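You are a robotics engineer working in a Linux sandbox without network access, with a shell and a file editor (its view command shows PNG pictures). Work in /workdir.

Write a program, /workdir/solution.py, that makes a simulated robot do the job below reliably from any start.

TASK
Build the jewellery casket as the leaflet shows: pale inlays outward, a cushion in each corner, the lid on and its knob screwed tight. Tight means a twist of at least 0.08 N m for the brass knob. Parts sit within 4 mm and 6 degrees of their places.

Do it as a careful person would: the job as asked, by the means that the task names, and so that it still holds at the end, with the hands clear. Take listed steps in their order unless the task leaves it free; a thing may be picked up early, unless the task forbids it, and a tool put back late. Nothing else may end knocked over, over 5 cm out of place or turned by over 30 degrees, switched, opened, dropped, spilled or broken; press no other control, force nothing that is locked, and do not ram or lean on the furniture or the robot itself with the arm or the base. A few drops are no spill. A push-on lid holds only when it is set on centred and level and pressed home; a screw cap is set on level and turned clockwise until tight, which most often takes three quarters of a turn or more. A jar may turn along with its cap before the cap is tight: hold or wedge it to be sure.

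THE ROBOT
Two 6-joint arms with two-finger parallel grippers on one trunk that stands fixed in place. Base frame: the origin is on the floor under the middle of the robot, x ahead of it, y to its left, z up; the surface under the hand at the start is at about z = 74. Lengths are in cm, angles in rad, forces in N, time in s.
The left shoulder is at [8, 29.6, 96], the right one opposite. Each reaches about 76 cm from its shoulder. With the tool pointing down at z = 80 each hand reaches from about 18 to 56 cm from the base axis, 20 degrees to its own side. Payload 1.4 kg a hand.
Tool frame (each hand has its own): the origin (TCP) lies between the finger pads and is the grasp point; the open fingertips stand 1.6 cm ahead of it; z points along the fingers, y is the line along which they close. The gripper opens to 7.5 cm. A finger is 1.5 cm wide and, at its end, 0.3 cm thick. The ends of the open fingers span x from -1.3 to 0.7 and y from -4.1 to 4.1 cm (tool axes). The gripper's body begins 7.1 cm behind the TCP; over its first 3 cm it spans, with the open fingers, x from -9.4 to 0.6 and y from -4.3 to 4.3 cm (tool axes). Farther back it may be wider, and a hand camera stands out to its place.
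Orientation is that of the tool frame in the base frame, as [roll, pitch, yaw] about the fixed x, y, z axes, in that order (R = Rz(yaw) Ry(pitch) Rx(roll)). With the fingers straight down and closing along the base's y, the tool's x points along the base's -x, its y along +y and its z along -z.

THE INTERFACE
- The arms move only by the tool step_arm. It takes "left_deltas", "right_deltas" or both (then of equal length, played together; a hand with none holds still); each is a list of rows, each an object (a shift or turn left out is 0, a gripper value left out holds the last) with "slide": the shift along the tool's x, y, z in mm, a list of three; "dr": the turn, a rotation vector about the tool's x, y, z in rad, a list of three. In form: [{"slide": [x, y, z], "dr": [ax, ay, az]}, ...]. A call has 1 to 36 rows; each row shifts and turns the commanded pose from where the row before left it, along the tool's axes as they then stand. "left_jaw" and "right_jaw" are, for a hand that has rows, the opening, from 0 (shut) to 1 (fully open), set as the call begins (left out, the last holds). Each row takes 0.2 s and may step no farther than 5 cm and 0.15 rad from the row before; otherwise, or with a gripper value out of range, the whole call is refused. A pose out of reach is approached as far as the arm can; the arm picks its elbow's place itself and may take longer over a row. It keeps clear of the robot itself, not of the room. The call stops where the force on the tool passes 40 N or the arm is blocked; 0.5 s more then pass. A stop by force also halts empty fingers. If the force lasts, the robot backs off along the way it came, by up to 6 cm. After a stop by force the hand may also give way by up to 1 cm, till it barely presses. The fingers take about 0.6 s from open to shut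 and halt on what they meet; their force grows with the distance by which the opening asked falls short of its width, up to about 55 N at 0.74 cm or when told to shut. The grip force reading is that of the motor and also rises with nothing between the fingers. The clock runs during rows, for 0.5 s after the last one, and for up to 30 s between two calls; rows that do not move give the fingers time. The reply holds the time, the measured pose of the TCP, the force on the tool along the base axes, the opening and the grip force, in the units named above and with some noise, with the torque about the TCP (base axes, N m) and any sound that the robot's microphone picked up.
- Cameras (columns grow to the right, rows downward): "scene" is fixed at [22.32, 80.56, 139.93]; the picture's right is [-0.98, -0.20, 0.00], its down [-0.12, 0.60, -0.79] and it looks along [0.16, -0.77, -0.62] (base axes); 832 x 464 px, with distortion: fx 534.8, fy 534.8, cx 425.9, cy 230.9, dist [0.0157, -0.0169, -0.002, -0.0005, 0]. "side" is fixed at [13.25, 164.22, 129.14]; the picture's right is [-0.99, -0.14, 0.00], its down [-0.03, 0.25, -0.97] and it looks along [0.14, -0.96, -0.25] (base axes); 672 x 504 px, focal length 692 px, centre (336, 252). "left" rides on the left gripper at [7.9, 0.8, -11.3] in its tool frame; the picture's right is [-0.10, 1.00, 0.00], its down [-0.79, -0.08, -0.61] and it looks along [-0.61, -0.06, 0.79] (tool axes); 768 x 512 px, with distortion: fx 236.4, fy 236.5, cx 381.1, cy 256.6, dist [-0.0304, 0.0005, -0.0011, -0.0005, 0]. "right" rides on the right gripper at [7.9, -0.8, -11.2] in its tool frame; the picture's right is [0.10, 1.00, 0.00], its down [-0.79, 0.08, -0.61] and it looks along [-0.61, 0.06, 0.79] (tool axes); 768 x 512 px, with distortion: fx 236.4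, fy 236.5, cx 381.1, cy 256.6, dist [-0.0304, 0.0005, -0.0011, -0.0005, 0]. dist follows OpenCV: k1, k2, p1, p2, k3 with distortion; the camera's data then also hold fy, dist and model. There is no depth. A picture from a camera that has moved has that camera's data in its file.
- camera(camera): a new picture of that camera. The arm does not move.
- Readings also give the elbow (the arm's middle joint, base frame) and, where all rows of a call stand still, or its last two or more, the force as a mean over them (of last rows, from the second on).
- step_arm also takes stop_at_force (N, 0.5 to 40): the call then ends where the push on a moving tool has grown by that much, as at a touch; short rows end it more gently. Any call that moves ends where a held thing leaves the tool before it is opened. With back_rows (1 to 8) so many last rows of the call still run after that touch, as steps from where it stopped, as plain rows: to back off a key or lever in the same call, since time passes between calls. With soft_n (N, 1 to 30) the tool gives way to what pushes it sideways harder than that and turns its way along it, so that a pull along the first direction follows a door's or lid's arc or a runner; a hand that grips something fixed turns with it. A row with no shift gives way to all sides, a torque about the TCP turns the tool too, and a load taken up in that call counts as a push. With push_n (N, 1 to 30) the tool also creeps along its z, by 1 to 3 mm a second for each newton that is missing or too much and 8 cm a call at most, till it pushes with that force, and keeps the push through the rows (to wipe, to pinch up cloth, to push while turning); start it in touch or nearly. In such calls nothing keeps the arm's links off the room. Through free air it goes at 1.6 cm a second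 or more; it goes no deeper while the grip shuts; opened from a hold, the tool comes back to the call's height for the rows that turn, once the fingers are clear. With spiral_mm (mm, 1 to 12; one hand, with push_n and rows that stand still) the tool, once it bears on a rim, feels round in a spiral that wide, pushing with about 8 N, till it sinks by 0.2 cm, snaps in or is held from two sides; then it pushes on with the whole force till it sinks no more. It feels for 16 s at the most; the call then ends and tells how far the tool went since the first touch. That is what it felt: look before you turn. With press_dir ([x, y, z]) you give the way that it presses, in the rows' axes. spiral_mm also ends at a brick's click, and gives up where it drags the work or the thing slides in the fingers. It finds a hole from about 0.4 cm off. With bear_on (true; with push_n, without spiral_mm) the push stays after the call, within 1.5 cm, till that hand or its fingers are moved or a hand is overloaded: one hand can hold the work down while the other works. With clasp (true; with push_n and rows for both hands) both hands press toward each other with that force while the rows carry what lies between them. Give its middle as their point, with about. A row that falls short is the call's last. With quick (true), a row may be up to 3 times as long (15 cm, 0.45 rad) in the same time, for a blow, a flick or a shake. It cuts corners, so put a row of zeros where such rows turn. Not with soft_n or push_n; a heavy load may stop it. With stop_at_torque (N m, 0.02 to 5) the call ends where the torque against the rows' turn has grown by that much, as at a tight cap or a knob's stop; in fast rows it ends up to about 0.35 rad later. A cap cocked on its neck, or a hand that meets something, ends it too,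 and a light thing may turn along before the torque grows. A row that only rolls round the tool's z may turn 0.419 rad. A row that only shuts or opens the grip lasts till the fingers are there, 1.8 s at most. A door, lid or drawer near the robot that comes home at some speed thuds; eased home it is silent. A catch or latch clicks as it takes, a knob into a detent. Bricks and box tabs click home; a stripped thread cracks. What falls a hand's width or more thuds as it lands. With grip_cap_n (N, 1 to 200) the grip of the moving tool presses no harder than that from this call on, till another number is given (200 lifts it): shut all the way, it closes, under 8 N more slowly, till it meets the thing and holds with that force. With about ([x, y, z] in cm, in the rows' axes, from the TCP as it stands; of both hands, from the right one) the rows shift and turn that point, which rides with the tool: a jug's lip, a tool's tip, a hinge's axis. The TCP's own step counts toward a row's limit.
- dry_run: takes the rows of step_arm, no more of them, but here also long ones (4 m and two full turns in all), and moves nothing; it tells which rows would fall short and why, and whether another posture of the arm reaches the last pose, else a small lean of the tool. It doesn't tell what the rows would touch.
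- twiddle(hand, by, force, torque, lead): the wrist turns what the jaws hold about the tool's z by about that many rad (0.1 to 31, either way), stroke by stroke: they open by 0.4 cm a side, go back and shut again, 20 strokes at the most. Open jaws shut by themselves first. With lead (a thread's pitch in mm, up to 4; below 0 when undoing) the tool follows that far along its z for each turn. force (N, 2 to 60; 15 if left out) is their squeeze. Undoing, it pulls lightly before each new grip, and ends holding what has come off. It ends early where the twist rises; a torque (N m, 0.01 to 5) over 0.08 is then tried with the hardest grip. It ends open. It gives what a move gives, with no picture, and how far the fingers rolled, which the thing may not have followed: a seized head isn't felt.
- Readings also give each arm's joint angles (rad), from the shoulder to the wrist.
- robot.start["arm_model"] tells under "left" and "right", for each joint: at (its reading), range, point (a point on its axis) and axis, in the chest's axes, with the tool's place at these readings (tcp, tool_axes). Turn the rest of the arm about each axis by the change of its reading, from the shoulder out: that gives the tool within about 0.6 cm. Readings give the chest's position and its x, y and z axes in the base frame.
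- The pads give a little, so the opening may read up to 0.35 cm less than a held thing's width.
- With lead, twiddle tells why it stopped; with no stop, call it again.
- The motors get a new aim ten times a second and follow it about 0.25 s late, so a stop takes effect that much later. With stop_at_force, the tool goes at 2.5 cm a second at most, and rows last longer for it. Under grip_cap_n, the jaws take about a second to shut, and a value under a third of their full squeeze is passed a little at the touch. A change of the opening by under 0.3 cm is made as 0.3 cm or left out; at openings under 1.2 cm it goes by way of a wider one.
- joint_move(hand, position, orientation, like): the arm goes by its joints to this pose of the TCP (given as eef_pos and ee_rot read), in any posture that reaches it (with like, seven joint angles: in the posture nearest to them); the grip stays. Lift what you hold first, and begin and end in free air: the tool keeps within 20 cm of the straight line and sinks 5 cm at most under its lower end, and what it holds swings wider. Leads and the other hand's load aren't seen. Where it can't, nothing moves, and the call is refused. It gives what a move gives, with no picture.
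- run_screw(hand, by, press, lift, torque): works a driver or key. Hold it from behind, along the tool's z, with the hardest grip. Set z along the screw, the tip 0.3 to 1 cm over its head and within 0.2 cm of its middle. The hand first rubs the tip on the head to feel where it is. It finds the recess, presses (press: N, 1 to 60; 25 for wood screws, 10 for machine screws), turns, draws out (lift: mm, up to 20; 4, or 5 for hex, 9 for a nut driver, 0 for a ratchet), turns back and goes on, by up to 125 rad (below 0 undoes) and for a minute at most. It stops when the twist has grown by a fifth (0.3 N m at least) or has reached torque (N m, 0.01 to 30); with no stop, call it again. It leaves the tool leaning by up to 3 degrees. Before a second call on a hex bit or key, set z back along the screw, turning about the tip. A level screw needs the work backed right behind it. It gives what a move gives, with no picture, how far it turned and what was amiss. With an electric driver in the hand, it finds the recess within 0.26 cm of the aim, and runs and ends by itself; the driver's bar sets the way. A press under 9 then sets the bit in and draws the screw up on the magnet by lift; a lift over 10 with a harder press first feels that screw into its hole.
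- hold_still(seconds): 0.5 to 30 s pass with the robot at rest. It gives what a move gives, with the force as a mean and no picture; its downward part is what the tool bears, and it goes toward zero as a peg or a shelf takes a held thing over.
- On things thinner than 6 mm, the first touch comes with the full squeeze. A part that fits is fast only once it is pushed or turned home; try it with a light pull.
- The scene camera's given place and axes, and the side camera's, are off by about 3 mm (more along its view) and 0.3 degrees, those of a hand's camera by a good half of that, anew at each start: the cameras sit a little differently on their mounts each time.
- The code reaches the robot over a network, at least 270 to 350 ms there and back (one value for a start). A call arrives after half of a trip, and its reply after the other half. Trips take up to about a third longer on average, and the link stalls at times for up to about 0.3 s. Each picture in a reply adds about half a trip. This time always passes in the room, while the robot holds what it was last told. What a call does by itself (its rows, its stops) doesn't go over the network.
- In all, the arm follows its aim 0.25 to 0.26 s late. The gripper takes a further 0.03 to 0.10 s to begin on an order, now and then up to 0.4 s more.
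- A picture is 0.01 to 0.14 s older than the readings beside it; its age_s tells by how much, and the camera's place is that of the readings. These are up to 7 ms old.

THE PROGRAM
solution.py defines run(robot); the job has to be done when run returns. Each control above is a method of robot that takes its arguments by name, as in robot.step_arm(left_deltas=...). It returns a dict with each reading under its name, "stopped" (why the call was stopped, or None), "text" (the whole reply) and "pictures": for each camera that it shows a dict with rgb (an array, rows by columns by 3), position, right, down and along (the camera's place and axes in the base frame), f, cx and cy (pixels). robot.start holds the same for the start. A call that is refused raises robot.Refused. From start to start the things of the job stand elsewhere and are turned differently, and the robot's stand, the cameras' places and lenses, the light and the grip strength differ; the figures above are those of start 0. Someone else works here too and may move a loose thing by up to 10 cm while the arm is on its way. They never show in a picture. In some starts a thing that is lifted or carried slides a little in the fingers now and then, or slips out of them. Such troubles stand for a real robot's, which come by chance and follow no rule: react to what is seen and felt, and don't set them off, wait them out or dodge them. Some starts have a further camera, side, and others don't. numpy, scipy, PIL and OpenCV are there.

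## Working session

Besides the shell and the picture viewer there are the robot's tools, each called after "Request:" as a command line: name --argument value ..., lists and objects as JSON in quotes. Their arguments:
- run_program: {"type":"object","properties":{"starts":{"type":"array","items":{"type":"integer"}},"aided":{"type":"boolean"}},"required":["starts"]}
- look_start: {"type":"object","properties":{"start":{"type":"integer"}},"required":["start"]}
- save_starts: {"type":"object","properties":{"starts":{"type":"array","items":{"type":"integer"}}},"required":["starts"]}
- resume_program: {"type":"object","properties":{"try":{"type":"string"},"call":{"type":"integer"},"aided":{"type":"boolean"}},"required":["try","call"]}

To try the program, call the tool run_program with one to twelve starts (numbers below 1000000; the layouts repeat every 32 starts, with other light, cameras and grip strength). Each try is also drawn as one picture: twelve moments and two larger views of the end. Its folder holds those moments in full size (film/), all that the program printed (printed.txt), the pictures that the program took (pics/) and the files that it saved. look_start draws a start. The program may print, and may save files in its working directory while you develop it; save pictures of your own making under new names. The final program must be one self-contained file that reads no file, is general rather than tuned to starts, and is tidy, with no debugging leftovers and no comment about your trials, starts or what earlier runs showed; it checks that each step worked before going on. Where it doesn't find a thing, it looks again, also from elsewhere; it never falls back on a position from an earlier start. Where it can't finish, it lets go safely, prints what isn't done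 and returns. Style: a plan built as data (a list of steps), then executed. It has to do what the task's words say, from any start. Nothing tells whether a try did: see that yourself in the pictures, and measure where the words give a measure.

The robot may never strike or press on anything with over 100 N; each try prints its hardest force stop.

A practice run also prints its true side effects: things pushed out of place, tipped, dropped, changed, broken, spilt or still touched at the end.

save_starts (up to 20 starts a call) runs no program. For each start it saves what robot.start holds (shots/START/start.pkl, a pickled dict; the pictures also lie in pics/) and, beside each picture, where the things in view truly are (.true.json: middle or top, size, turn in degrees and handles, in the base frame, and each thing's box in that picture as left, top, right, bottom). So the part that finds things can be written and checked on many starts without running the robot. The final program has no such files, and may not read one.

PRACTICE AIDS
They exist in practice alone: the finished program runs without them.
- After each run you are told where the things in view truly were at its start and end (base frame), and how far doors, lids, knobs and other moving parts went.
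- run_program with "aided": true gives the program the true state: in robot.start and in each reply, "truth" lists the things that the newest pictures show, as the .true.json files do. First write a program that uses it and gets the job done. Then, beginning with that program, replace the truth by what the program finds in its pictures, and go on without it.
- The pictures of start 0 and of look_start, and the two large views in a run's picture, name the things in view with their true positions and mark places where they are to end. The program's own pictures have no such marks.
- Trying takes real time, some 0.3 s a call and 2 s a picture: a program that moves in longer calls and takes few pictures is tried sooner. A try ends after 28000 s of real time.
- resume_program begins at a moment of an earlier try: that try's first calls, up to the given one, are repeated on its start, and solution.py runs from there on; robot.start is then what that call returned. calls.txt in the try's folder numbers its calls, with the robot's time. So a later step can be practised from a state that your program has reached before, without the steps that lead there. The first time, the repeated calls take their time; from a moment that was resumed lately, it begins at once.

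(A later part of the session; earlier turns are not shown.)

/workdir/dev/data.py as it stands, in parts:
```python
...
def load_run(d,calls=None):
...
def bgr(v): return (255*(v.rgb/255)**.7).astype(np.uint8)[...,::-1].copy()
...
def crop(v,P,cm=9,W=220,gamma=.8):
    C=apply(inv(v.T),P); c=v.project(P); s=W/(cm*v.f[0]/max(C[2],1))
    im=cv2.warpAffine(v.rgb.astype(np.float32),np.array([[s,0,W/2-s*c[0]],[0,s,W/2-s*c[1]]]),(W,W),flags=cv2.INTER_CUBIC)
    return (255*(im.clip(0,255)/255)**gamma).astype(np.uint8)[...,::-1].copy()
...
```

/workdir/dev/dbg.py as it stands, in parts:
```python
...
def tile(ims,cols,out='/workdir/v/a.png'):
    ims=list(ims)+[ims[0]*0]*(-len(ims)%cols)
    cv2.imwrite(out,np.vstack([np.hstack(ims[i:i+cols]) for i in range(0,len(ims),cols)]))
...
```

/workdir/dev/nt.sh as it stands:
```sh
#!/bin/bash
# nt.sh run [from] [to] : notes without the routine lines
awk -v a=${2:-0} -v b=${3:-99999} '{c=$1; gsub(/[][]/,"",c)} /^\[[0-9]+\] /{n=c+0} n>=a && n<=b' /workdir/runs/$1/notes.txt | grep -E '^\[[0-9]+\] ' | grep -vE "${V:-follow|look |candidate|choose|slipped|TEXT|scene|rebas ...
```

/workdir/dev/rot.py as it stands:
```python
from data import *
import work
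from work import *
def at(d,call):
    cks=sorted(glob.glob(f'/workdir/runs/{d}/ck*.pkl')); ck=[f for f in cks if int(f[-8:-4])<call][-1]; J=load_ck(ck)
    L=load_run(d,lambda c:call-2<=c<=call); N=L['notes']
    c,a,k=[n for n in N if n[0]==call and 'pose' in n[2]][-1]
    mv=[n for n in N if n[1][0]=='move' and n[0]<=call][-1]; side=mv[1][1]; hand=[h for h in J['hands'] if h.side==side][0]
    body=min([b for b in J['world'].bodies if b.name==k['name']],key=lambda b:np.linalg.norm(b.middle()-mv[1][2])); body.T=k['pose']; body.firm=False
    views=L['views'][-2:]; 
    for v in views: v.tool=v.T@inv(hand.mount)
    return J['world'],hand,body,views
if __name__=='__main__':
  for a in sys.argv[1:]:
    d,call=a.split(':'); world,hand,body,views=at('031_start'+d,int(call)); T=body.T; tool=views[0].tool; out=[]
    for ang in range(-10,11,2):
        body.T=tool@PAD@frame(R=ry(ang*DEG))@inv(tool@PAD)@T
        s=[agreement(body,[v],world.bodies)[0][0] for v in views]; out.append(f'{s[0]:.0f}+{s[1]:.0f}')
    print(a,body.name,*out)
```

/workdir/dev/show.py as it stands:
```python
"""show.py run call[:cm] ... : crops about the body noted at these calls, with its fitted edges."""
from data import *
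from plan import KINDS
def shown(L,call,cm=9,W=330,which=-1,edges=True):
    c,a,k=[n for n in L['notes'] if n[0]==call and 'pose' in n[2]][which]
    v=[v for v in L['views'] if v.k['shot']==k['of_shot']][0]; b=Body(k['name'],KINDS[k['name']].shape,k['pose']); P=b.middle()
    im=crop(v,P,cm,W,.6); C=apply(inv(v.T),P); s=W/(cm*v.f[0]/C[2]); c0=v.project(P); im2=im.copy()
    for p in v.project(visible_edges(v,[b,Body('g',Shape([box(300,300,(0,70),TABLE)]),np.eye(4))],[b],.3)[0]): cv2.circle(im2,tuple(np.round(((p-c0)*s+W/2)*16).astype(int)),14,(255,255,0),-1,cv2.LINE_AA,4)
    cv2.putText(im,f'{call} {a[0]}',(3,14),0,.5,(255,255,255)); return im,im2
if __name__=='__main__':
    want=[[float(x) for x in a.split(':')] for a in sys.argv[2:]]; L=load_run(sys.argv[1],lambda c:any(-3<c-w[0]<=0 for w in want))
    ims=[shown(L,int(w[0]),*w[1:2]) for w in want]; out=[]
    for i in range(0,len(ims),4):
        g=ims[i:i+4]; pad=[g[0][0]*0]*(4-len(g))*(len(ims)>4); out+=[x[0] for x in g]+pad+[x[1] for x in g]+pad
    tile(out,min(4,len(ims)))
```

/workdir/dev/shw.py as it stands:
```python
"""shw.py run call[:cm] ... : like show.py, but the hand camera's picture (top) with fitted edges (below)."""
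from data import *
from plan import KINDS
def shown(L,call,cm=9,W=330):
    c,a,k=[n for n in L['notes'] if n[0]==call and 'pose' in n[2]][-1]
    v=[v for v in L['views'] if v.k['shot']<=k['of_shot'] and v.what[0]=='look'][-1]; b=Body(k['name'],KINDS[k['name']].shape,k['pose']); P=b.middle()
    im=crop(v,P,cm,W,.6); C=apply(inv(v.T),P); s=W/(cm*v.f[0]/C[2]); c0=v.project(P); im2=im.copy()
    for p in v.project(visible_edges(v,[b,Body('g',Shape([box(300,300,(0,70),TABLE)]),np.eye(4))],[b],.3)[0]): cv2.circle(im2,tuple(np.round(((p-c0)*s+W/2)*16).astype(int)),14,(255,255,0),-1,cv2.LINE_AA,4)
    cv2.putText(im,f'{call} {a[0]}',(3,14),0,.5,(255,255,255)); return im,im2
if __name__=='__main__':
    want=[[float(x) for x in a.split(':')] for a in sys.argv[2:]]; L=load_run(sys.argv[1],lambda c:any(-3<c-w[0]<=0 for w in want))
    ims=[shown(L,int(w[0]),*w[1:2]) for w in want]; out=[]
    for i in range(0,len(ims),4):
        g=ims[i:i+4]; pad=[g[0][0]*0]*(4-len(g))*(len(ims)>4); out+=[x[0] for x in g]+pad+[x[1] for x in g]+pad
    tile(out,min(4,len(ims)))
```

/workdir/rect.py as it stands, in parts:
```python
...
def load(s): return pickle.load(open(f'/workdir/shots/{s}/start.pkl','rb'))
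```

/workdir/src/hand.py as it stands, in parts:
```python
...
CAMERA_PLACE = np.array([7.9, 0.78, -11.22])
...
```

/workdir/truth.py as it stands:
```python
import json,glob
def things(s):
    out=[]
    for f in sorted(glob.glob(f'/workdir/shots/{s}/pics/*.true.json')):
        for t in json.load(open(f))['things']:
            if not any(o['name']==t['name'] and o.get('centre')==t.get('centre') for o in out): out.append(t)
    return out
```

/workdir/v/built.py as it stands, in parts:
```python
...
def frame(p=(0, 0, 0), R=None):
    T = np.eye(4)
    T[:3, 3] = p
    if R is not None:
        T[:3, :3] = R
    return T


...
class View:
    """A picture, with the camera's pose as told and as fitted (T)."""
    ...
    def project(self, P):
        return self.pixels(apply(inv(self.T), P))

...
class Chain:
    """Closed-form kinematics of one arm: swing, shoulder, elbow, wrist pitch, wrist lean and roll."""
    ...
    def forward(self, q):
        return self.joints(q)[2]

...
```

```bash
cd /workdir/dev; cat > pv.py <<'E'
from shw import *
ims=[]
for a in sys.argv[1:]:
    d,*calls=a.split(':'); d=d if '_' in d else '031_start'+d; calls=[int(c) for c in calls]; L=load_run(d,lambda c:any(-3<c-w<=0 for w in calls))
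    ims+=[shown(L,c,float(os.environ.get('CM',9)),220) for c in calls]
out=[]
for i in range(0,len(ims),6):
    g=ims[i:i+6]; pad=[g[0][0]*0]*(6-len(g)); out+=[x[0] for x in g]+pad+[x[1] for x in g]+pad
tile(out,6)
E
python pv.py 2018:37:39:163 2016:39:42:49 2037:243:245 2020:37:39:245 2040:128
```

```text
(no output)
```

View /workdir/v/a.png

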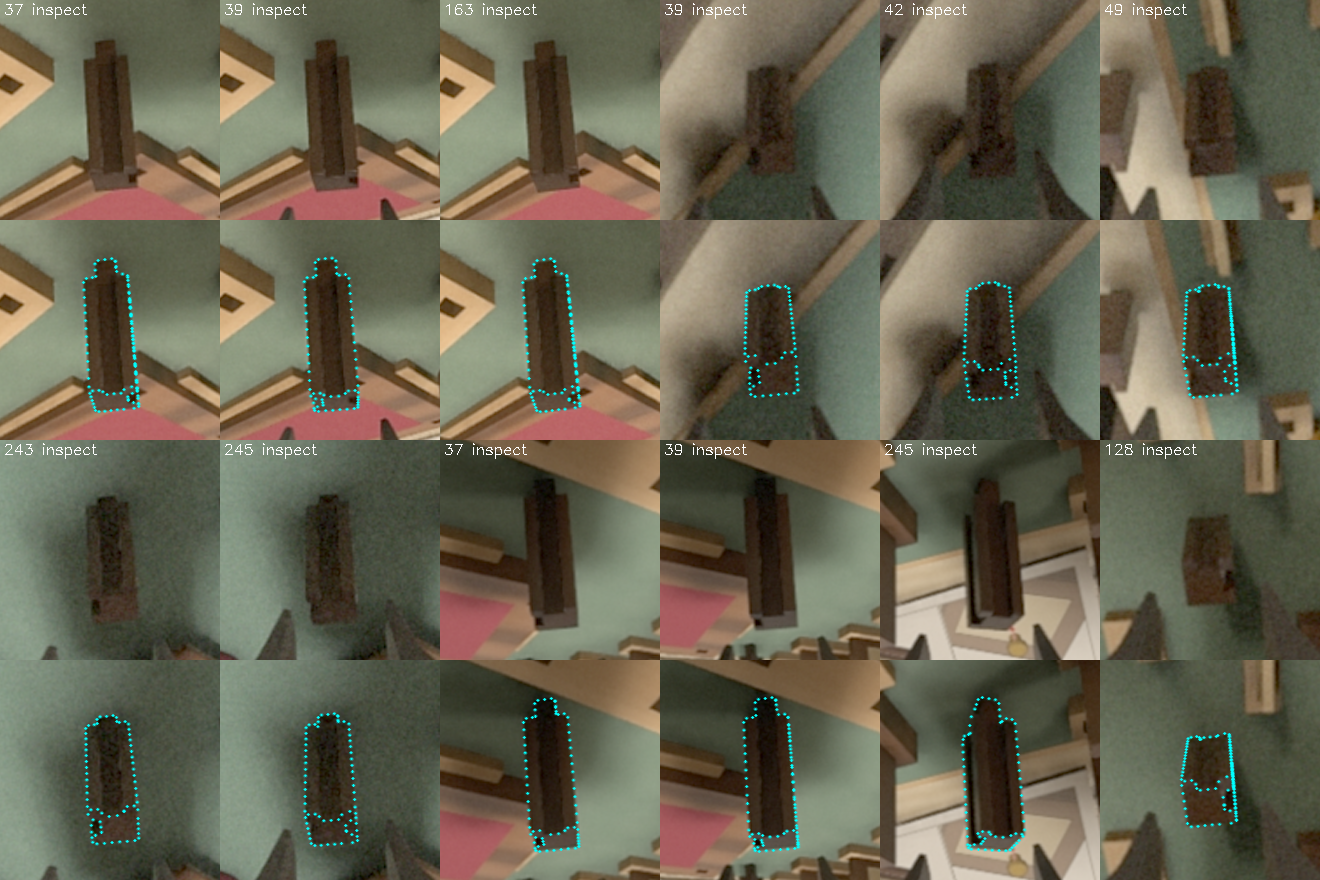

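```bash
cd /workdir/dev; ./nt.sh 031_start2016 50 870 | grep -v -E "jaw|pushed|nudged|sink|insert|hauled|aim" | cut -c1-125 | awk '/landed/{n++; if(n>3) next} !/landed|held|sunk/{n=0} {print}' | head -90
```

```text
[50] CHECKPOINT post
[50] move left [22.21 26.51 77.14] [50.44 17.53 75.45] True 24.0 tool [0. -20. -0.36]
[51] TROUBLE the left arm would not be let there
[52] CHECKPOINT post
[52] move left [40.36 25.4 78.23] [50.44 17.53 75.45] True 0.0 tool [0. -5. -90.36]
[57] inspect post True 0.382 0.449 62 [0.66 0.41 -0. -0.01 -0. -1.67]
[59] inspect post True 0.348 0.176 61 [0.03 -0.31 -0.02 -0. -0.03 0.09]
[68] held 4.159 35 [-0.52 -0.02 -0.15 0.02 -0.08 -0.02] gain 2.325 [0.09 -0.94 -1.75]
[72] held 7.999 47 [0. -0.04 0. 0.02 -0.03 0.] gain 6.241 [-0.01 0.79 -0.97]
[72] EVENT slid 7.999 47 6.241 [-0.01 0.79 -0.97 0.06 0.01 0.01]
[75] held 7.011 48 [-0.13 -0.02 -0.05 0.01 0.01 -0.01] gain -1.224 [-0.04 -1.2 -0.87]
[80] landed wish [-0.03 0.02 -0.07] seen [-0.84 -0.05 -1.09 0.25 0.87 -0.03] read [-0.83 0.6 -1.64]
[85] landed wish [0.1 0.09 0.04] seen [-0.59 -0.07 -1.14 0.26 0.81 -0.02] read [-0.57 0.44 -1.7]
[91] landed wish [0.1 0.09 0.04] seen [-0.34 0.57 -1.11 0.42 0.69 -0.03] read [-0.59 0.53 -1.69]
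[115] held 8.119 45 [-0.14 -0.04 -0.05 0.03 -0.01 -0.01] gain 0.5 [-0.12 -1.2 -0.96]
[123] sunk 6 -1.092 [1.88 0.72 -1.09 0.37 -0.32 -0.04]
[129] left post 0.156 112 [-0.28 0.1 -0.02 0.02 0.02 0.23] gain -2.381 [-0.49 0.82 1.09 0.68 0.33 -0.44]
[129] CHECKPOINT post
[129] move right [22.21 26.51 77.14] [50.34 1.53 75.45] True 12.0 tool [0. -50. -0.36]
[132] TROUBLE the right arm would not be let there
[133] CHECKPOINT post
[133] move right [22.21 26.51 77.14] [50.34 1.53 75.45] True 12.0 tool [-0. -45. -0.36]
[134] TROUBLE the right arm would not be let there
[135] CHECKPOINT post
[135] move left [22.21 26.51 77.14] [50.34 1.53 75.45] True 12.0 tool [0. -25. -90.36]
[137] TROUBLE the left arm would not be let there
[138] CHECKPOINT post
[138] move left [26.52 26.41 78.21] [50.34 1.53 75.45] True 0.0 tool [0. -20. -0.36]
[143] inspect post True 0.337 0.397 59 [-0.19 -0.06 -0.05 -0.07 0.13 90.19]
[143] TROUBLE the post lies otherwise than it seemed
[144] CHECKPOINT post
[144] move left [26.51 26.4 78.2] [50.34 1.53 75.45] True 0.0 tool [0. -20. -90.36]
[148] inspect post True 0.366 0.163 80 [0.14 -0.2 -0.03 -0.02 -0.03 0.73]
[151] inspect post True 0.312 0.11 62 [-0.04 -0.25 -0.04 -0.01 -0.01 0.02]
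[162] held -4.625 33 [-0.5 -0.01 -0.26 0.01 -0.02 -0.01] gain -0.987 [-0.06 -1.23 -0.58]
[166] held 6.555 47 [-0.06 0.03 0.01 0.01 -0.03 -0.01] gain -2.587 [-0.03 -0.95 -0.57]
[169] held 7.205 40 [-0.05 -0.01 0.02 0.01 -0.03 -0.01] gain -1.044 [-0.04 -0.97 -0.56]
[178] landed wish [-0.03 0.02 -0.07] seen [-0.3 -0.89 -0.4 -0.83 -0.23 0.02] read [-0.57 -0.85 -0.86]
[188] landed wish [-0.01 0.06 0.] seen [0.15 0.22 -0.4 -0.66 -0.27 0.02] read [-0.04 0.21 -0.93]
[193] landed wish [-0.12 -0. -0.28] seen [0.11 -0.18 -0.49 -0.77 -0.17 -0.] read [-0.16 0.11 -1.01]
[214] held 10.113 41 [-0.08 -0.25 -0.06 0.11 0.01 -0.09] gain -2.312 [0.03 -1.07 -0.55]
[286] held 6.246 37 [-0.27 -0.03 -0.15 -0. -0.02 -0.] gain 3.518 [-0.15 0.44 -1.34]
[385] held 8.761 40 [-0.2 -0.01 -0.09 0.01 -0.02 -0.01] gain -6.247 [-0.02 0.15 -1.15]
[481] sunk 23 -1.041 [0.79 1.76 -1.04 0.19 0.39 -0.43]
[487] left post 0.317 108 [-0.03 -0.21 -0.03 0.01 -0. -1.55] gain -12.461 [0.43 2.14 3.19 0.72 0.39 -0.45]
[487] CHECKPOINT post
[487] move left [22.21 26.51 77.14] [39.24 17.6 75.45] True 0.0 tool [0. 10. 89.64]
[492] inspect post True 0.201 0.591 70 [-0.13 0.38 -0. -0. 0.02 -1.54]
[495] inspect post True 0.268 0.604 69 [0.06 0.1 -0.01 0.01 -0.01 -0.15]
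[507] held 4.935 33 [-0.4 -0.01 -0.21 0. 0.07 -0.] gain -2.361 [0.47 -0.08 -0.9]
[511] held 1.575 20 [0. -0. -0.02 0. -0.02 -0.01] gain -0.643 [-0.01 -1. -0.86]
[514] held 5.204 24 [-0.03 0. -0.02 0. 0.02 -0.] gain 0.005 [-0. 0.84 -1.95]
[525] landed wish [-0.03 0.02 -0.07] seen [0.36 -0.06 0.37 0.81 -0.26 -0.02] read [0.3 0.03 -0.24]
[534] landed wish [-0.18 0.08 0.17] seen [0.49 -0.06 0.36 1.04 0.12 0.23] read [0.06 0.1 -0.29]
[540] landed wish [-0.24 0.06 -0.02] seen [0.3 -0.39 0.37 1.12 0.44 0.38] read [-0.8 -0.02 0.07]
[568] held 8.095 24 [0.06 -0.01 0.02 0. -0.08 -0.] gain -0.602 [0.01 1.1 -3.47]
[611] held 6.023 21 [0.08 -0.03 0.01 0.01 -0.04 -0.01] gain 1.521 [0.02 0.97 -1.99]
[670] held 3.69 21 [0.1 -0. 0.04 0. 0.02 -0.01] gain 0.7 [0.02 1.05 -1.98]
[723] held 4.007 22 [0.02 -0. -0.01 0. -0.06 -0.01] gain 0.702 [0.01 0.74 -1.25]
[799] sunk 29 0.031 [-1.47 2.77 0.03 0.21 1.18 -0.77]
[805] left post 0.408 58 [-0.34 -0.32 -0.01 0.07 -0.01 -0.22] gain 6.971 [-0.2 -1. 3.95 0.54 -0.51 0.1]
[805] CHECKPOINT post
[805] move right [23.34 -16.92 77.12] [39.14 1.6 75.45] True 0.0 tool [0. -5. -0.36]
[812] inspect post True 0.156 0.404 64 [-4. -4.3 11.09 -0.17 0.21 90.89]
[812] TROUBLE the post lies otherwise than it seemed
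[814] CHECKPOINT post
[814] move right [22.95 -17.35 78.22] [39.14 1.6 75.45] True 0.0 tool [0. -20. -0.36]
[819] inspect post True 0.206 0.605 66 [3.69 4.19 -10.98 -0.03 0.03 -0.31]
[822] inspect post True 0.069 0.577 63 [-0. 0.46 -0.02 0.03 -0.02 -0.52]
[833] held -12.167 33 [0.03 -0.12 0.04 -0.04 0. 0.03] gain 8.221 [1.53 -0.44 -12.68]
[833] EVENT slid -12.167 33 8.221 [1.53 -0.44 -12.68 0.14 -0.24 0.37]
[837] held -6.466 40 [0.1 0.36 -0.02 -0.05 0.03 0.11] gain 5.725 [0.03 0.05 -12.2]
[837] EVENT slid -6.466 40 5.725 [0.03 0.05 -12.2 -0.06 -0.02 0.]
[840] held -4.852 39 [-0.01 0.13 0. -0.03 0.01 0.05] gain -0.142 [0.9 0.09 -0.66]
[843] landed wish [-0.03 0.02 -0.07] seen [1.98 2.47 -7.7 1.22 -1.16 -0.01] read [2.38 2.47 -8.5]
[845] sunk 0 -5.479 [0.38 0.8 -5.48 0.27 -0.22 0.01]
[851] left post -0.189 51 [-0.81 -0.19 -0.01 0.01 -0.01 0.17] gain 4.084 [2.99 -3.6 4.44 0.77 -0.01 0.09]
[851] CHECKPOINT post
[851] CHECKPOINT long panel
[851] move left [49.04 34.04 77.6] [50.39 9.53 76.7] True 0.0 tool [0. 20. 89.64]
[858] inspect long panel True 0.142 0 38 [0.05 -0.05 0. 0. 0.18 0.36]
[860] inspect long panel True 0.104 0 36 [0.01 0.1 -0. -0. 0.02 -0.23]
[869] held 41.281 120 [-0.79 -1.13 0.9 0.55 -0.18 -1.24] gain -22.475 [0.41 0.12 -2.42]
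```

```bash
cd /workdir/dev; CM=12 python pv.py 2016:812:819:822:833:840:851 2016:169:178:481:514:525:799
```

```text
(no output)
```

View /workdir/v/a.png

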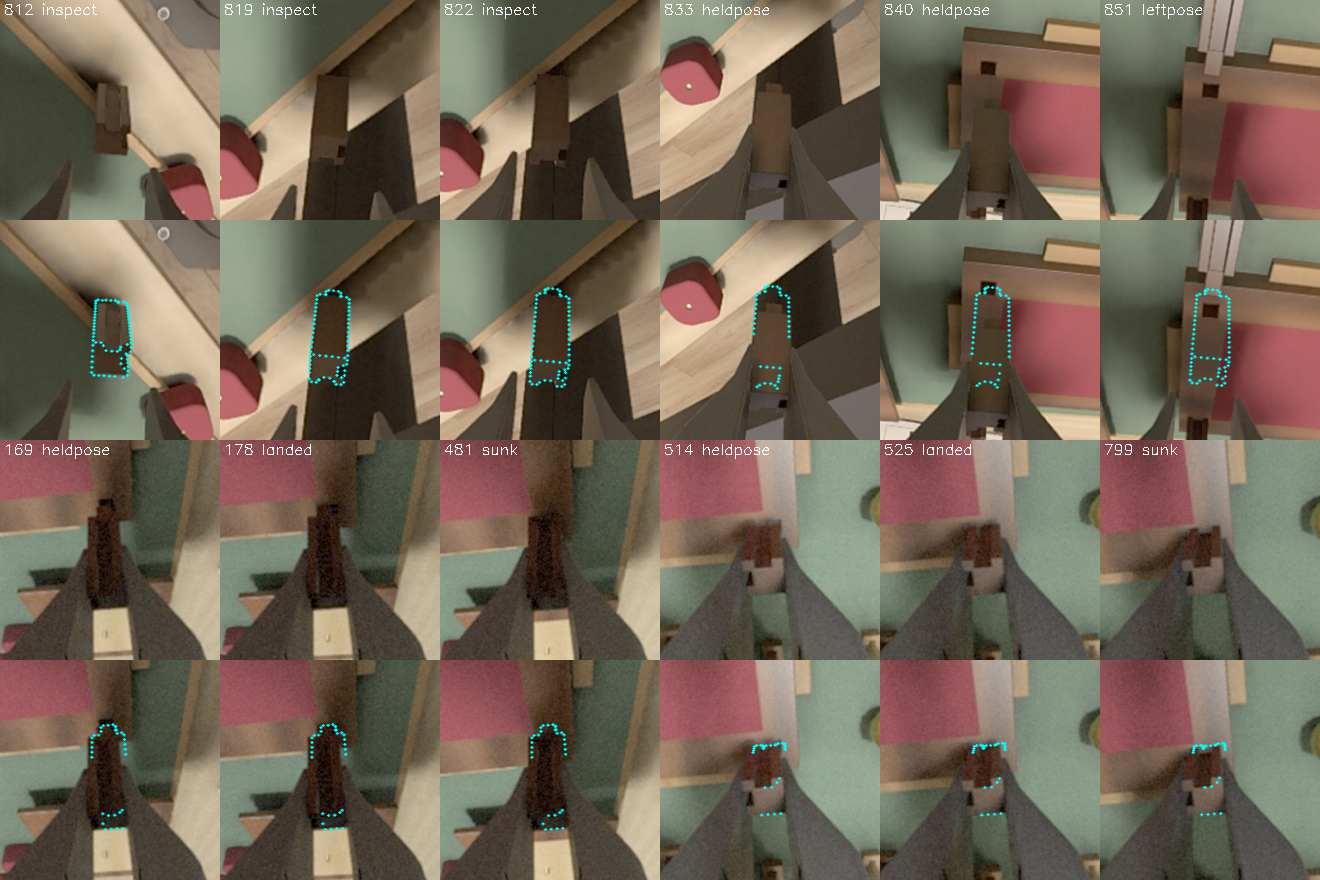

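```bash
cd /workdir/dev; cat > ph.py <<'E'
"""Posts in hand: pecks needed, and what a tilt search sees at the hover before the first peck."""
from rot import *
def cases(run):
    for d in sorted(glob.glob(f'/workdir/runs/{run}_*')):
        N=pickle.load(open(d+'/log.pkl','rb'))['notes']; cur=None
        for c,a,k in N:
            if a[0]=='move': mv=a; cur=None; held=[]; slid=0
            if a[0]=='heldpose': held.append(c)
            if a[0]=='EVENT' and a[1]=='slid': slid+=a[5][2]
            if a[0]=='insert' and a[1]=='post': cur=dict(d=os.path.basename(d),mv=mv,n=0,land=[])
            if cur and a[0]=='landed':
                if not cur['n']: cur['held']=list(held); cur['slid']=slid
                cur['n']+=1; cur['land'].append((a[2],a[4]))
            if cur and (a[0]=='sunk' and a[2]<7 or a[0]=='TROUBLE'):
                cur['sunk']=a[3] if a[0]=='sunk' else None
                if cur['n']: yield cur
                cur=None
if __name__=='__main__':
  for cs in cases(sys.argv[1]):
    print(cs['d'][-4:],cs['held'],'n',cs['n'],'slid %.0f'%cs['slid'],cs['mv'][1][0],'pitch %.0f yaw %.0f'%tuple(cs['mv'][-1][1:]),'wish',cs['land'][-1][0][:2].round(1),'seen',cs['land'][-1][1][:3].round(1),'sunk',None if cs['sunk'] is None else cs['sunk'][:2].round(1))
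E
python ph.py 031 | sed -E 's/ +/ /g; s/\[ /[/g; s/ \]/]/g'
```

```text
2016 [68, 72, 75] n 7 slid -1 l pitch -5 yaw -90 wish [0.5 -0.2] seen [1.4 1. -1.5] sunk [1.9 0.7]
2016 [162, 166, 169] n 24 slid 0 l pitch -20 yaw -90 wish [-0.2 0.9] seen [-0.2 1.6 -0.9] sunk [0.8 1.8]
2016 [507, 511, 514] n 30 slid 0 l pitch 10 yaw 90 wish [-0.1 2.1] seen [-1.7 3.2 -2.5] sunk [-1.5 2.8]
2016 [833, 837, 840] n 1 slid -25 r pitch -20 yaw -0 wish [-0. 0.] seen [2. 2.5 -7.7] sunk [0.4 0.8]
2017 [50, 54, 57] n 1 slid 0 r pitch -25 yaw 0 wish [-0. 0.] seen [0.7 0.2 -1.2] sunk [0.3 0.6]
2017 [91, 95, 98] n 1 slid 0 l pitch -45 yaw 0 wish [-0. 0.] seen [0.9 0.1 -1.2] sunk [0.7 0.1]
2017 [157, 161, 164] n 2 slid 0 r pitch -5 yaw 0 wish [-0. 0.1] seen [0.5 0.5 -8.2] sunk [0.5 0.1]
2017 [200, 204, 207] n 2 slid 0 r pitch -15 yaw 0 wish [-0. 0.] seen [-0. -0.1 -2.6] sunk [0.1 -0.2]
2018 [343, 347, 350] n 2 slid -1 l pitch -10 yaw -90 wish [-0.1 -0.1] seen [-0.5 -0.6 -2.] sunk [-0.5 -0.3]
2018 [475, 479, 482] n 2 slid 0 r pitch -20 yaw 90 wish [-0. 0.] seen [-0.2 -0.1 -0.9] sunk [-0.7 -0.1]
2018 [530, 534, 537] n 2 slid 0 l pitch 0 yaw -90 wish [-0.1 0.] seen [0.1 0.2 -1.2] sunk [0.3 0.6]
2018 [578, 582, 585] n 1 slid -2 l pitch -10 yaw -0 wish [-0. 0.] seen [0.7 -0.5 -2.6] sunk [0.2 -0.2]
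2020 [48, 52, 55] n 20 slid 0 l pitch -40 yaw -0 wish [0.1 1.1] seen [1.5 1.7 -0.6] sunk [1.4 1.9]
2020 [360, 364, 367] n 1 slid 0 r pitch -45 yaw -0 wish [-0. 0.] seen [-0.8 -0.3 -0.5] sunk [0. 1.3]
2020 [401, 405, 408] n 40 slid -2 l pitch -20 yaw -90 wish [1.2 -0.5] seen [1.4 -0.1 -3.3] sunk None
2020 [930, 934, 937] n 30 slid 0 l pitch -15 yaw -0 wish [1.5 0.2] seen [0.9 0.3 -0.6] sunk [0.8 0.1]
2020 [1824, 1828, 1831] n 1 slid 0 l pitch 0 yaw -1 wish [-0. 0.] seen [0.8 0.4 -1.] sunk [0.9 0.7]
2022 [164, 168, 171] n 1 slid 0 r pitch -15 yaw 0 wish [-0. 0.] seen [0.1 0.1 -1.2] sunk [0.3 0.2]
2022 [209, 213, 216] n 1 slid 0 l pitch -20 yaw 0 wish [-0. 0.] seen [0.1 -0.7 -0.8] sunk [0. 0.2]
2022 [250, 254, 257] n 2 slid 0 r pitch 0 yaw 90 wish [0.1 -0.1] seen [0.3 -0.3 -5.6] sunk [0.3 -0.4]
2022 [291, 295, 298] n 17 slid -3 l pitch 0 yaw -90 wish [0.2 -0.6] seen [-0.4 -0.4 -3.5] sunk None
2022 [509, 513, 516] n 1 slid 0 l pitch -5 yaw 0 wish [-0. 0.] seen [-0. 0.4 -0.4] sunk [-1. 0.2]
2023 [126, 130, 133] n 1 slid 0 l pitch -25 yaw -90 wish [-0. 0.] seen [-0.9 -0.3 -1.] sunk [-0.6 -0.8]
2023 [161, 165, 168] n 1 slid 0 l pitch -20 yaw -90 wish [-0. 0.] seen [-0. -0.5 -1.] sunk [0.5 -0.1]
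2023 [201, 205, 208] n 1 slid 0 l pitch 0 yaw -0 wish [-0. 0.] seen [0.5 0.7 -5.6] sunk [0.5 0.6]
2023 [359, 363, 366] n 1 slid 0 r pitch -5 yaw 90 wish [-0. 0.] seen [0. 0.7 -4.3] sunk [0. 0.4]
2025 [85, 89, 92] n 1 slid 0 l pitch -25 yaw 0 wish [-0. 0.] seen [0.7 0.5 -1.1] sunk [0.1 0.4]
2025 [243, 247, 250] n 4 slid 0 r pitch -5 yaw 90 wish [-0. 0.] seen [0.5 -1. -1.2] sunk [1.7 0.1]
2025 [314, 318, 321] n 2 slid 0 l pitch 0 yaw -90 wish [-0.1 0.] seen [-0.7 1. -1.2] sunk [-0.4 0.3]
2025 [532, 536, 539] n 24 slid 0 r pitch -5 yaw 90 wish [-1. -0.4] seen [-0.8 -1.9 -2.4] sunk [-0.5 -1.7]
2026 [50, 54, 57] n 1 slid 0 r pitch -35 yaw 0 wish [-0. 0.] seen [-0.2 0.5 -1.5] sunk [-0. 0.3]
2026 [92, 96, 99] n 2 slid 0 r pitch -55 yaw 0 wish [-0. 0.] seen [0.5 0.6 -0.7] sunk [0.5 0.3]
2026 [144, 148, 151] n 6 slid 0 r pitch -20 yaw 90 wish [0.1 -0.1] seen [0.5 -0.3 -4.7] sunk [0.4 -0.3]
2026 [240, 244, 247] n 3 slid 0 l pitch -30 yaw 0 wish [0.2 -0.] seen [0.8 0.5 -0.7] sunk [1.6 -0.3]
2027 [50, 54, 57] n 1 slid 0 r pitch -35 yaw 0 wish [-0. 0.] seen [-0. 0.6 -1.4] sunk [0.2 0.5]
2027 [96, 100, 103] n 2 slid 0 l pitch -35 yaw 0 wish [-0. 0.] seen [0. 0.2 -3.5] sunk [0.3 0.2]
2027 [144, 148, 151] n 2 slid 0 r pitch -10 yaw 90 wish [-0. 0.] seen [0.4 -0.1 -4.] sunk [0. -0.1]
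2027 [217, 221, 224] n 1 slid -0 r pitch -40 yaw 0 wish [-0. 0.] seen [0.1 -0.1 -0.9] sunk [0.1 -0.7]
2037 [50, 54, 57] n 2 slid 0 r pitch -20 yaw -0 wish [-0. 0.] seen [0.7 -0.3 -1.] sunk [0.5 -0.2]
2037 [265, 269, 272] n 5 slid 0 l pitch -20 yaw -0 wish [0.1 0.1] seen [-0.8 0. -4.4] sunk None
2037 [536, 540, 543] n 1 slid 0 l pitch -10 yaw -2 wish [-0. 0.] seen [0.3 0. -1.1] sunk [-0. 0.]
2037 [581, 585, 588] n 1 slid -2 r pitch 0 yaw 88 wish [-0. 0.] seen [1.1 0.1 -2.6] sunk [0.8 0.4]
2037 [784, 788, 791] n 1 slid -1 l pitch -10 yaw -2 wish [-0. 0.] seen [0.2 1.6 -1.9] sunk [-0.1 0.4]
2040 [52, 56, 59] n 1 slid -3 r pitch -15 yaw 90 wish [-0. 0.] seen [-0.3 -1.4 -3.9] sunk [-0.6 -0.9]
2040 [96, 100, 103] n 1 slid -2 l pitch 0 yaw 0 wish [-0. 0.] seen [1.4 0.1 -2.5] sunk [0.4 -0.]
2040 [139, 144, 147] n 1 slid 0 l pitch 5 yaw 90 wish [-0. 0.] seen [-0.2 0.3 -1.4] sunk [-0.2 0.4]
2043 [51, 55, 58] n 1 slid 0 l pitch -5 yaw 0 wish [-0. 0.] seen [0.1 -0.3 -3.6] sunk [0. 0.]
2043 [84, 88, 91] n 1 slid 0 l pitch -10 yaw 0 wish [-0. 0.] seen [0.3 0. -6.2] sunk [0.2 0.1]
2043 [127, 131, 134] n 1 slid 0 l pitch -20 yaw 0 wish [-0. 0.] seen [0.2 0.6 -6.5] sunk [0.1 0.4]
```

```bash
cd /workdir/dev; cat > fing.py <<'E'
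from data import *
ims=[]
for s in (2016,2020,2025,2017,2043,2023):
    L=pickle.load(open(f'/workdir/runs/031_start{s}/log.pkl','rb'))
    for side,sn in (('left',1),('right',-1)):
        p=L['start']['pictures'][side]; v=View(p); ch=Chain(L['start']['arm_model'][side],np.array(L['start']['chest position'])); T=ch.forward(ch.q0)
        M=inv(T)@v.told; print(s,side,M[:3,3].round(2),(Rotation.from_matrix(M[:3,:3]).as_euler('xyz')/DEG).round(2),v.f.round(1),v.c.round(1))
        v.T=frame(CAMERA_PLACE*(1,sn,1),M[:3,:3]); g=L['start'][side+'_finger_gap']
        for y in (-1,1):
            P=np.array([0.7,y*g/2,1.6]); im=crop(v,P,3,110,.6); cv2.drawMarker(im,(55,55),(255,255,0),0,8); ims.append(im)
tile(ims,12)
E
python fing.py
```

```text
2016 left [  7.89   0.87 -11.14] [-37.84  -0.    95.56] [236.4 236.5] [381.1 256.6]
2016 right [  7.83  -0.74 -11.23] [-37.84   0.    84.38] [236.4 236.5] [381.1 256.6]
2020 left [  8.02   0.81 -11.12] [-37.87   0.02  95.55] [236.4 236.5] [381.1 256.6]
2020 right [  7.94  -0.71 -11.21] [-37.88  -0.02  84.36] [236.4 236.5] [381.1 256.6]
2025 left [  7.92   0.64 -11.13] [-37.84   0.02  95.63] [236.4 236.5] [381.1 256.6]
2025 right [  7.95  -0.83 -11.24] [-37.83  -0.01  84.46] [236.4 236.5] [381.1 256.6]
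2017 left [  7.98   0.72 -11.12] [-37.67  -0.    95.63] [236.4 236.5] [381.1 256.6]
2017 right [  7.97  -0.78 -11.21] [-37.69   0.01  84.45] [236.4 236.5] [381.1 256.6]
2043 left [  7.81   0.78 -11.17] [-37.74   0.04  95.63] [236.4 236.5] [381.1 256.6]
2043 right [  7.83  -0.83 -11.22] [-37.78   0.04  84.42] [236.4 236.5] [381.1 256.6]
2023 left [  7.95   0.92 -11.15] [-37.74  -0.09  95.6 ] [236.4 236.5] [381.1 256.6]
2023 right [  7.88  -0.68 -11.22] [-37.72  -0.1   84.42] [236.4 236.5] [381.1 256.6]
```

View /workdir/v/a.png

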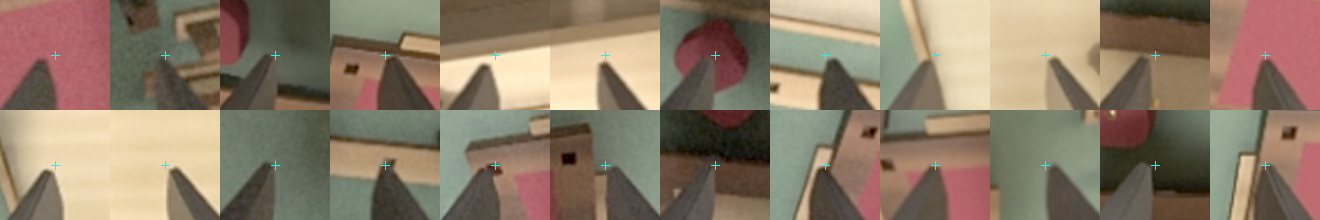

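```bash
cd /workdir; cd dev; cat > fing2.py <<'E'
from data import *
ims=[]
for s,side in ((2017,'left'),(2020,'left')):
    L=pickle.load(open(f'/workdir/runs/031_start{s}/log.pkl','rb')); sn=1 if side=='left' else -1
    p=L['start']['pictures'][side]; v=View(p); ch=Chain(L['start']['arm_model'][side],np.array(L['start']['chest position'])); T=ch.forward(ch.q0)
    M=inv(T)@v.told; v.T=frame(CAMERA_PLACE*(1,sn,1),M[:3,:3])
    k=4; x0,y0=230,270; im=cv2.resize(bgr(v)[y0:y0+130,x0:x0+320],None,fx=k,fy=k,interpolation=cv2.INTER_CUBIC)
    if s==2017:
      for y in (-1,1):
        for col,(a,b) in zip(((255,255,0),(0,255,255),(255,0,255)),((2,4),(2,3),(1,3))):
            P=np.c_[FINGER[:,a],y*(3.75+FINGER[:,b]),FINGER[:,0]]; P=np.vstack([np.linspace(p,q,8) for p,q in zip(P,P[1:])])
            for u in v.project(P): cv2.circle(im,tuple(np.round(((u-(x0,y0)+.5)*k-.5)*16).astype(int)),20,col,-1,cv2.LINE_AA,4)
    ims.append(im)
cv2.imwrite('/workdir/v/a.png',np.vstack(ims))
E
python fing2.py
```

```text
(no output)
```

View /workdir/v/a.png

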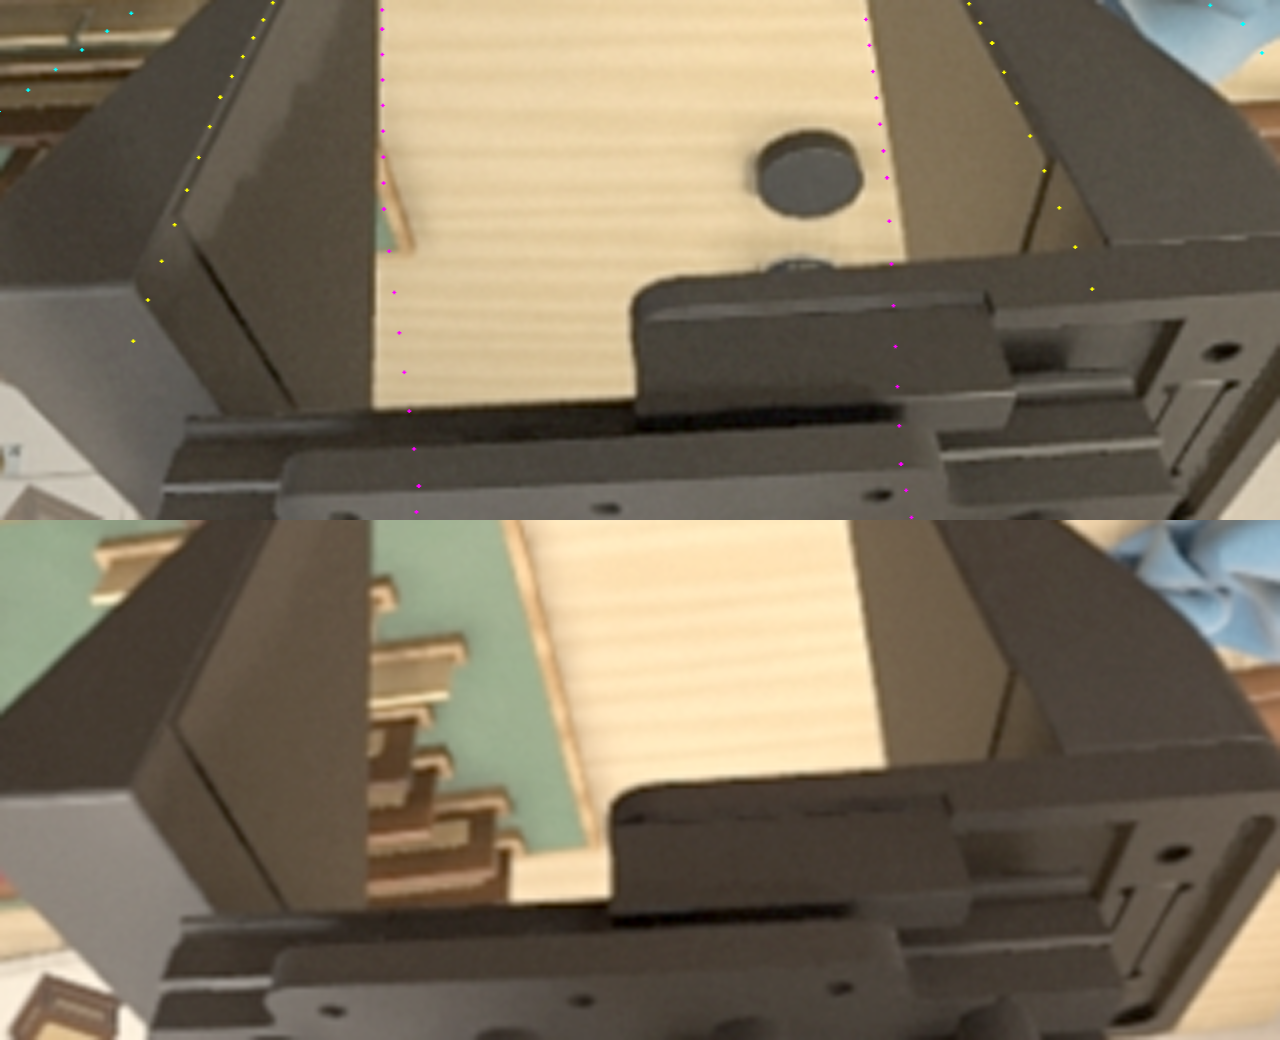

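```bash
cd /workdir/dev; sed -i 's/k=4; x0,y0=230,270/k=4; x0,y0=230,190/; s/y0:y0+130/y0:y0+110/' fing2.py; python fing2.py
```

```text
(no output)
```

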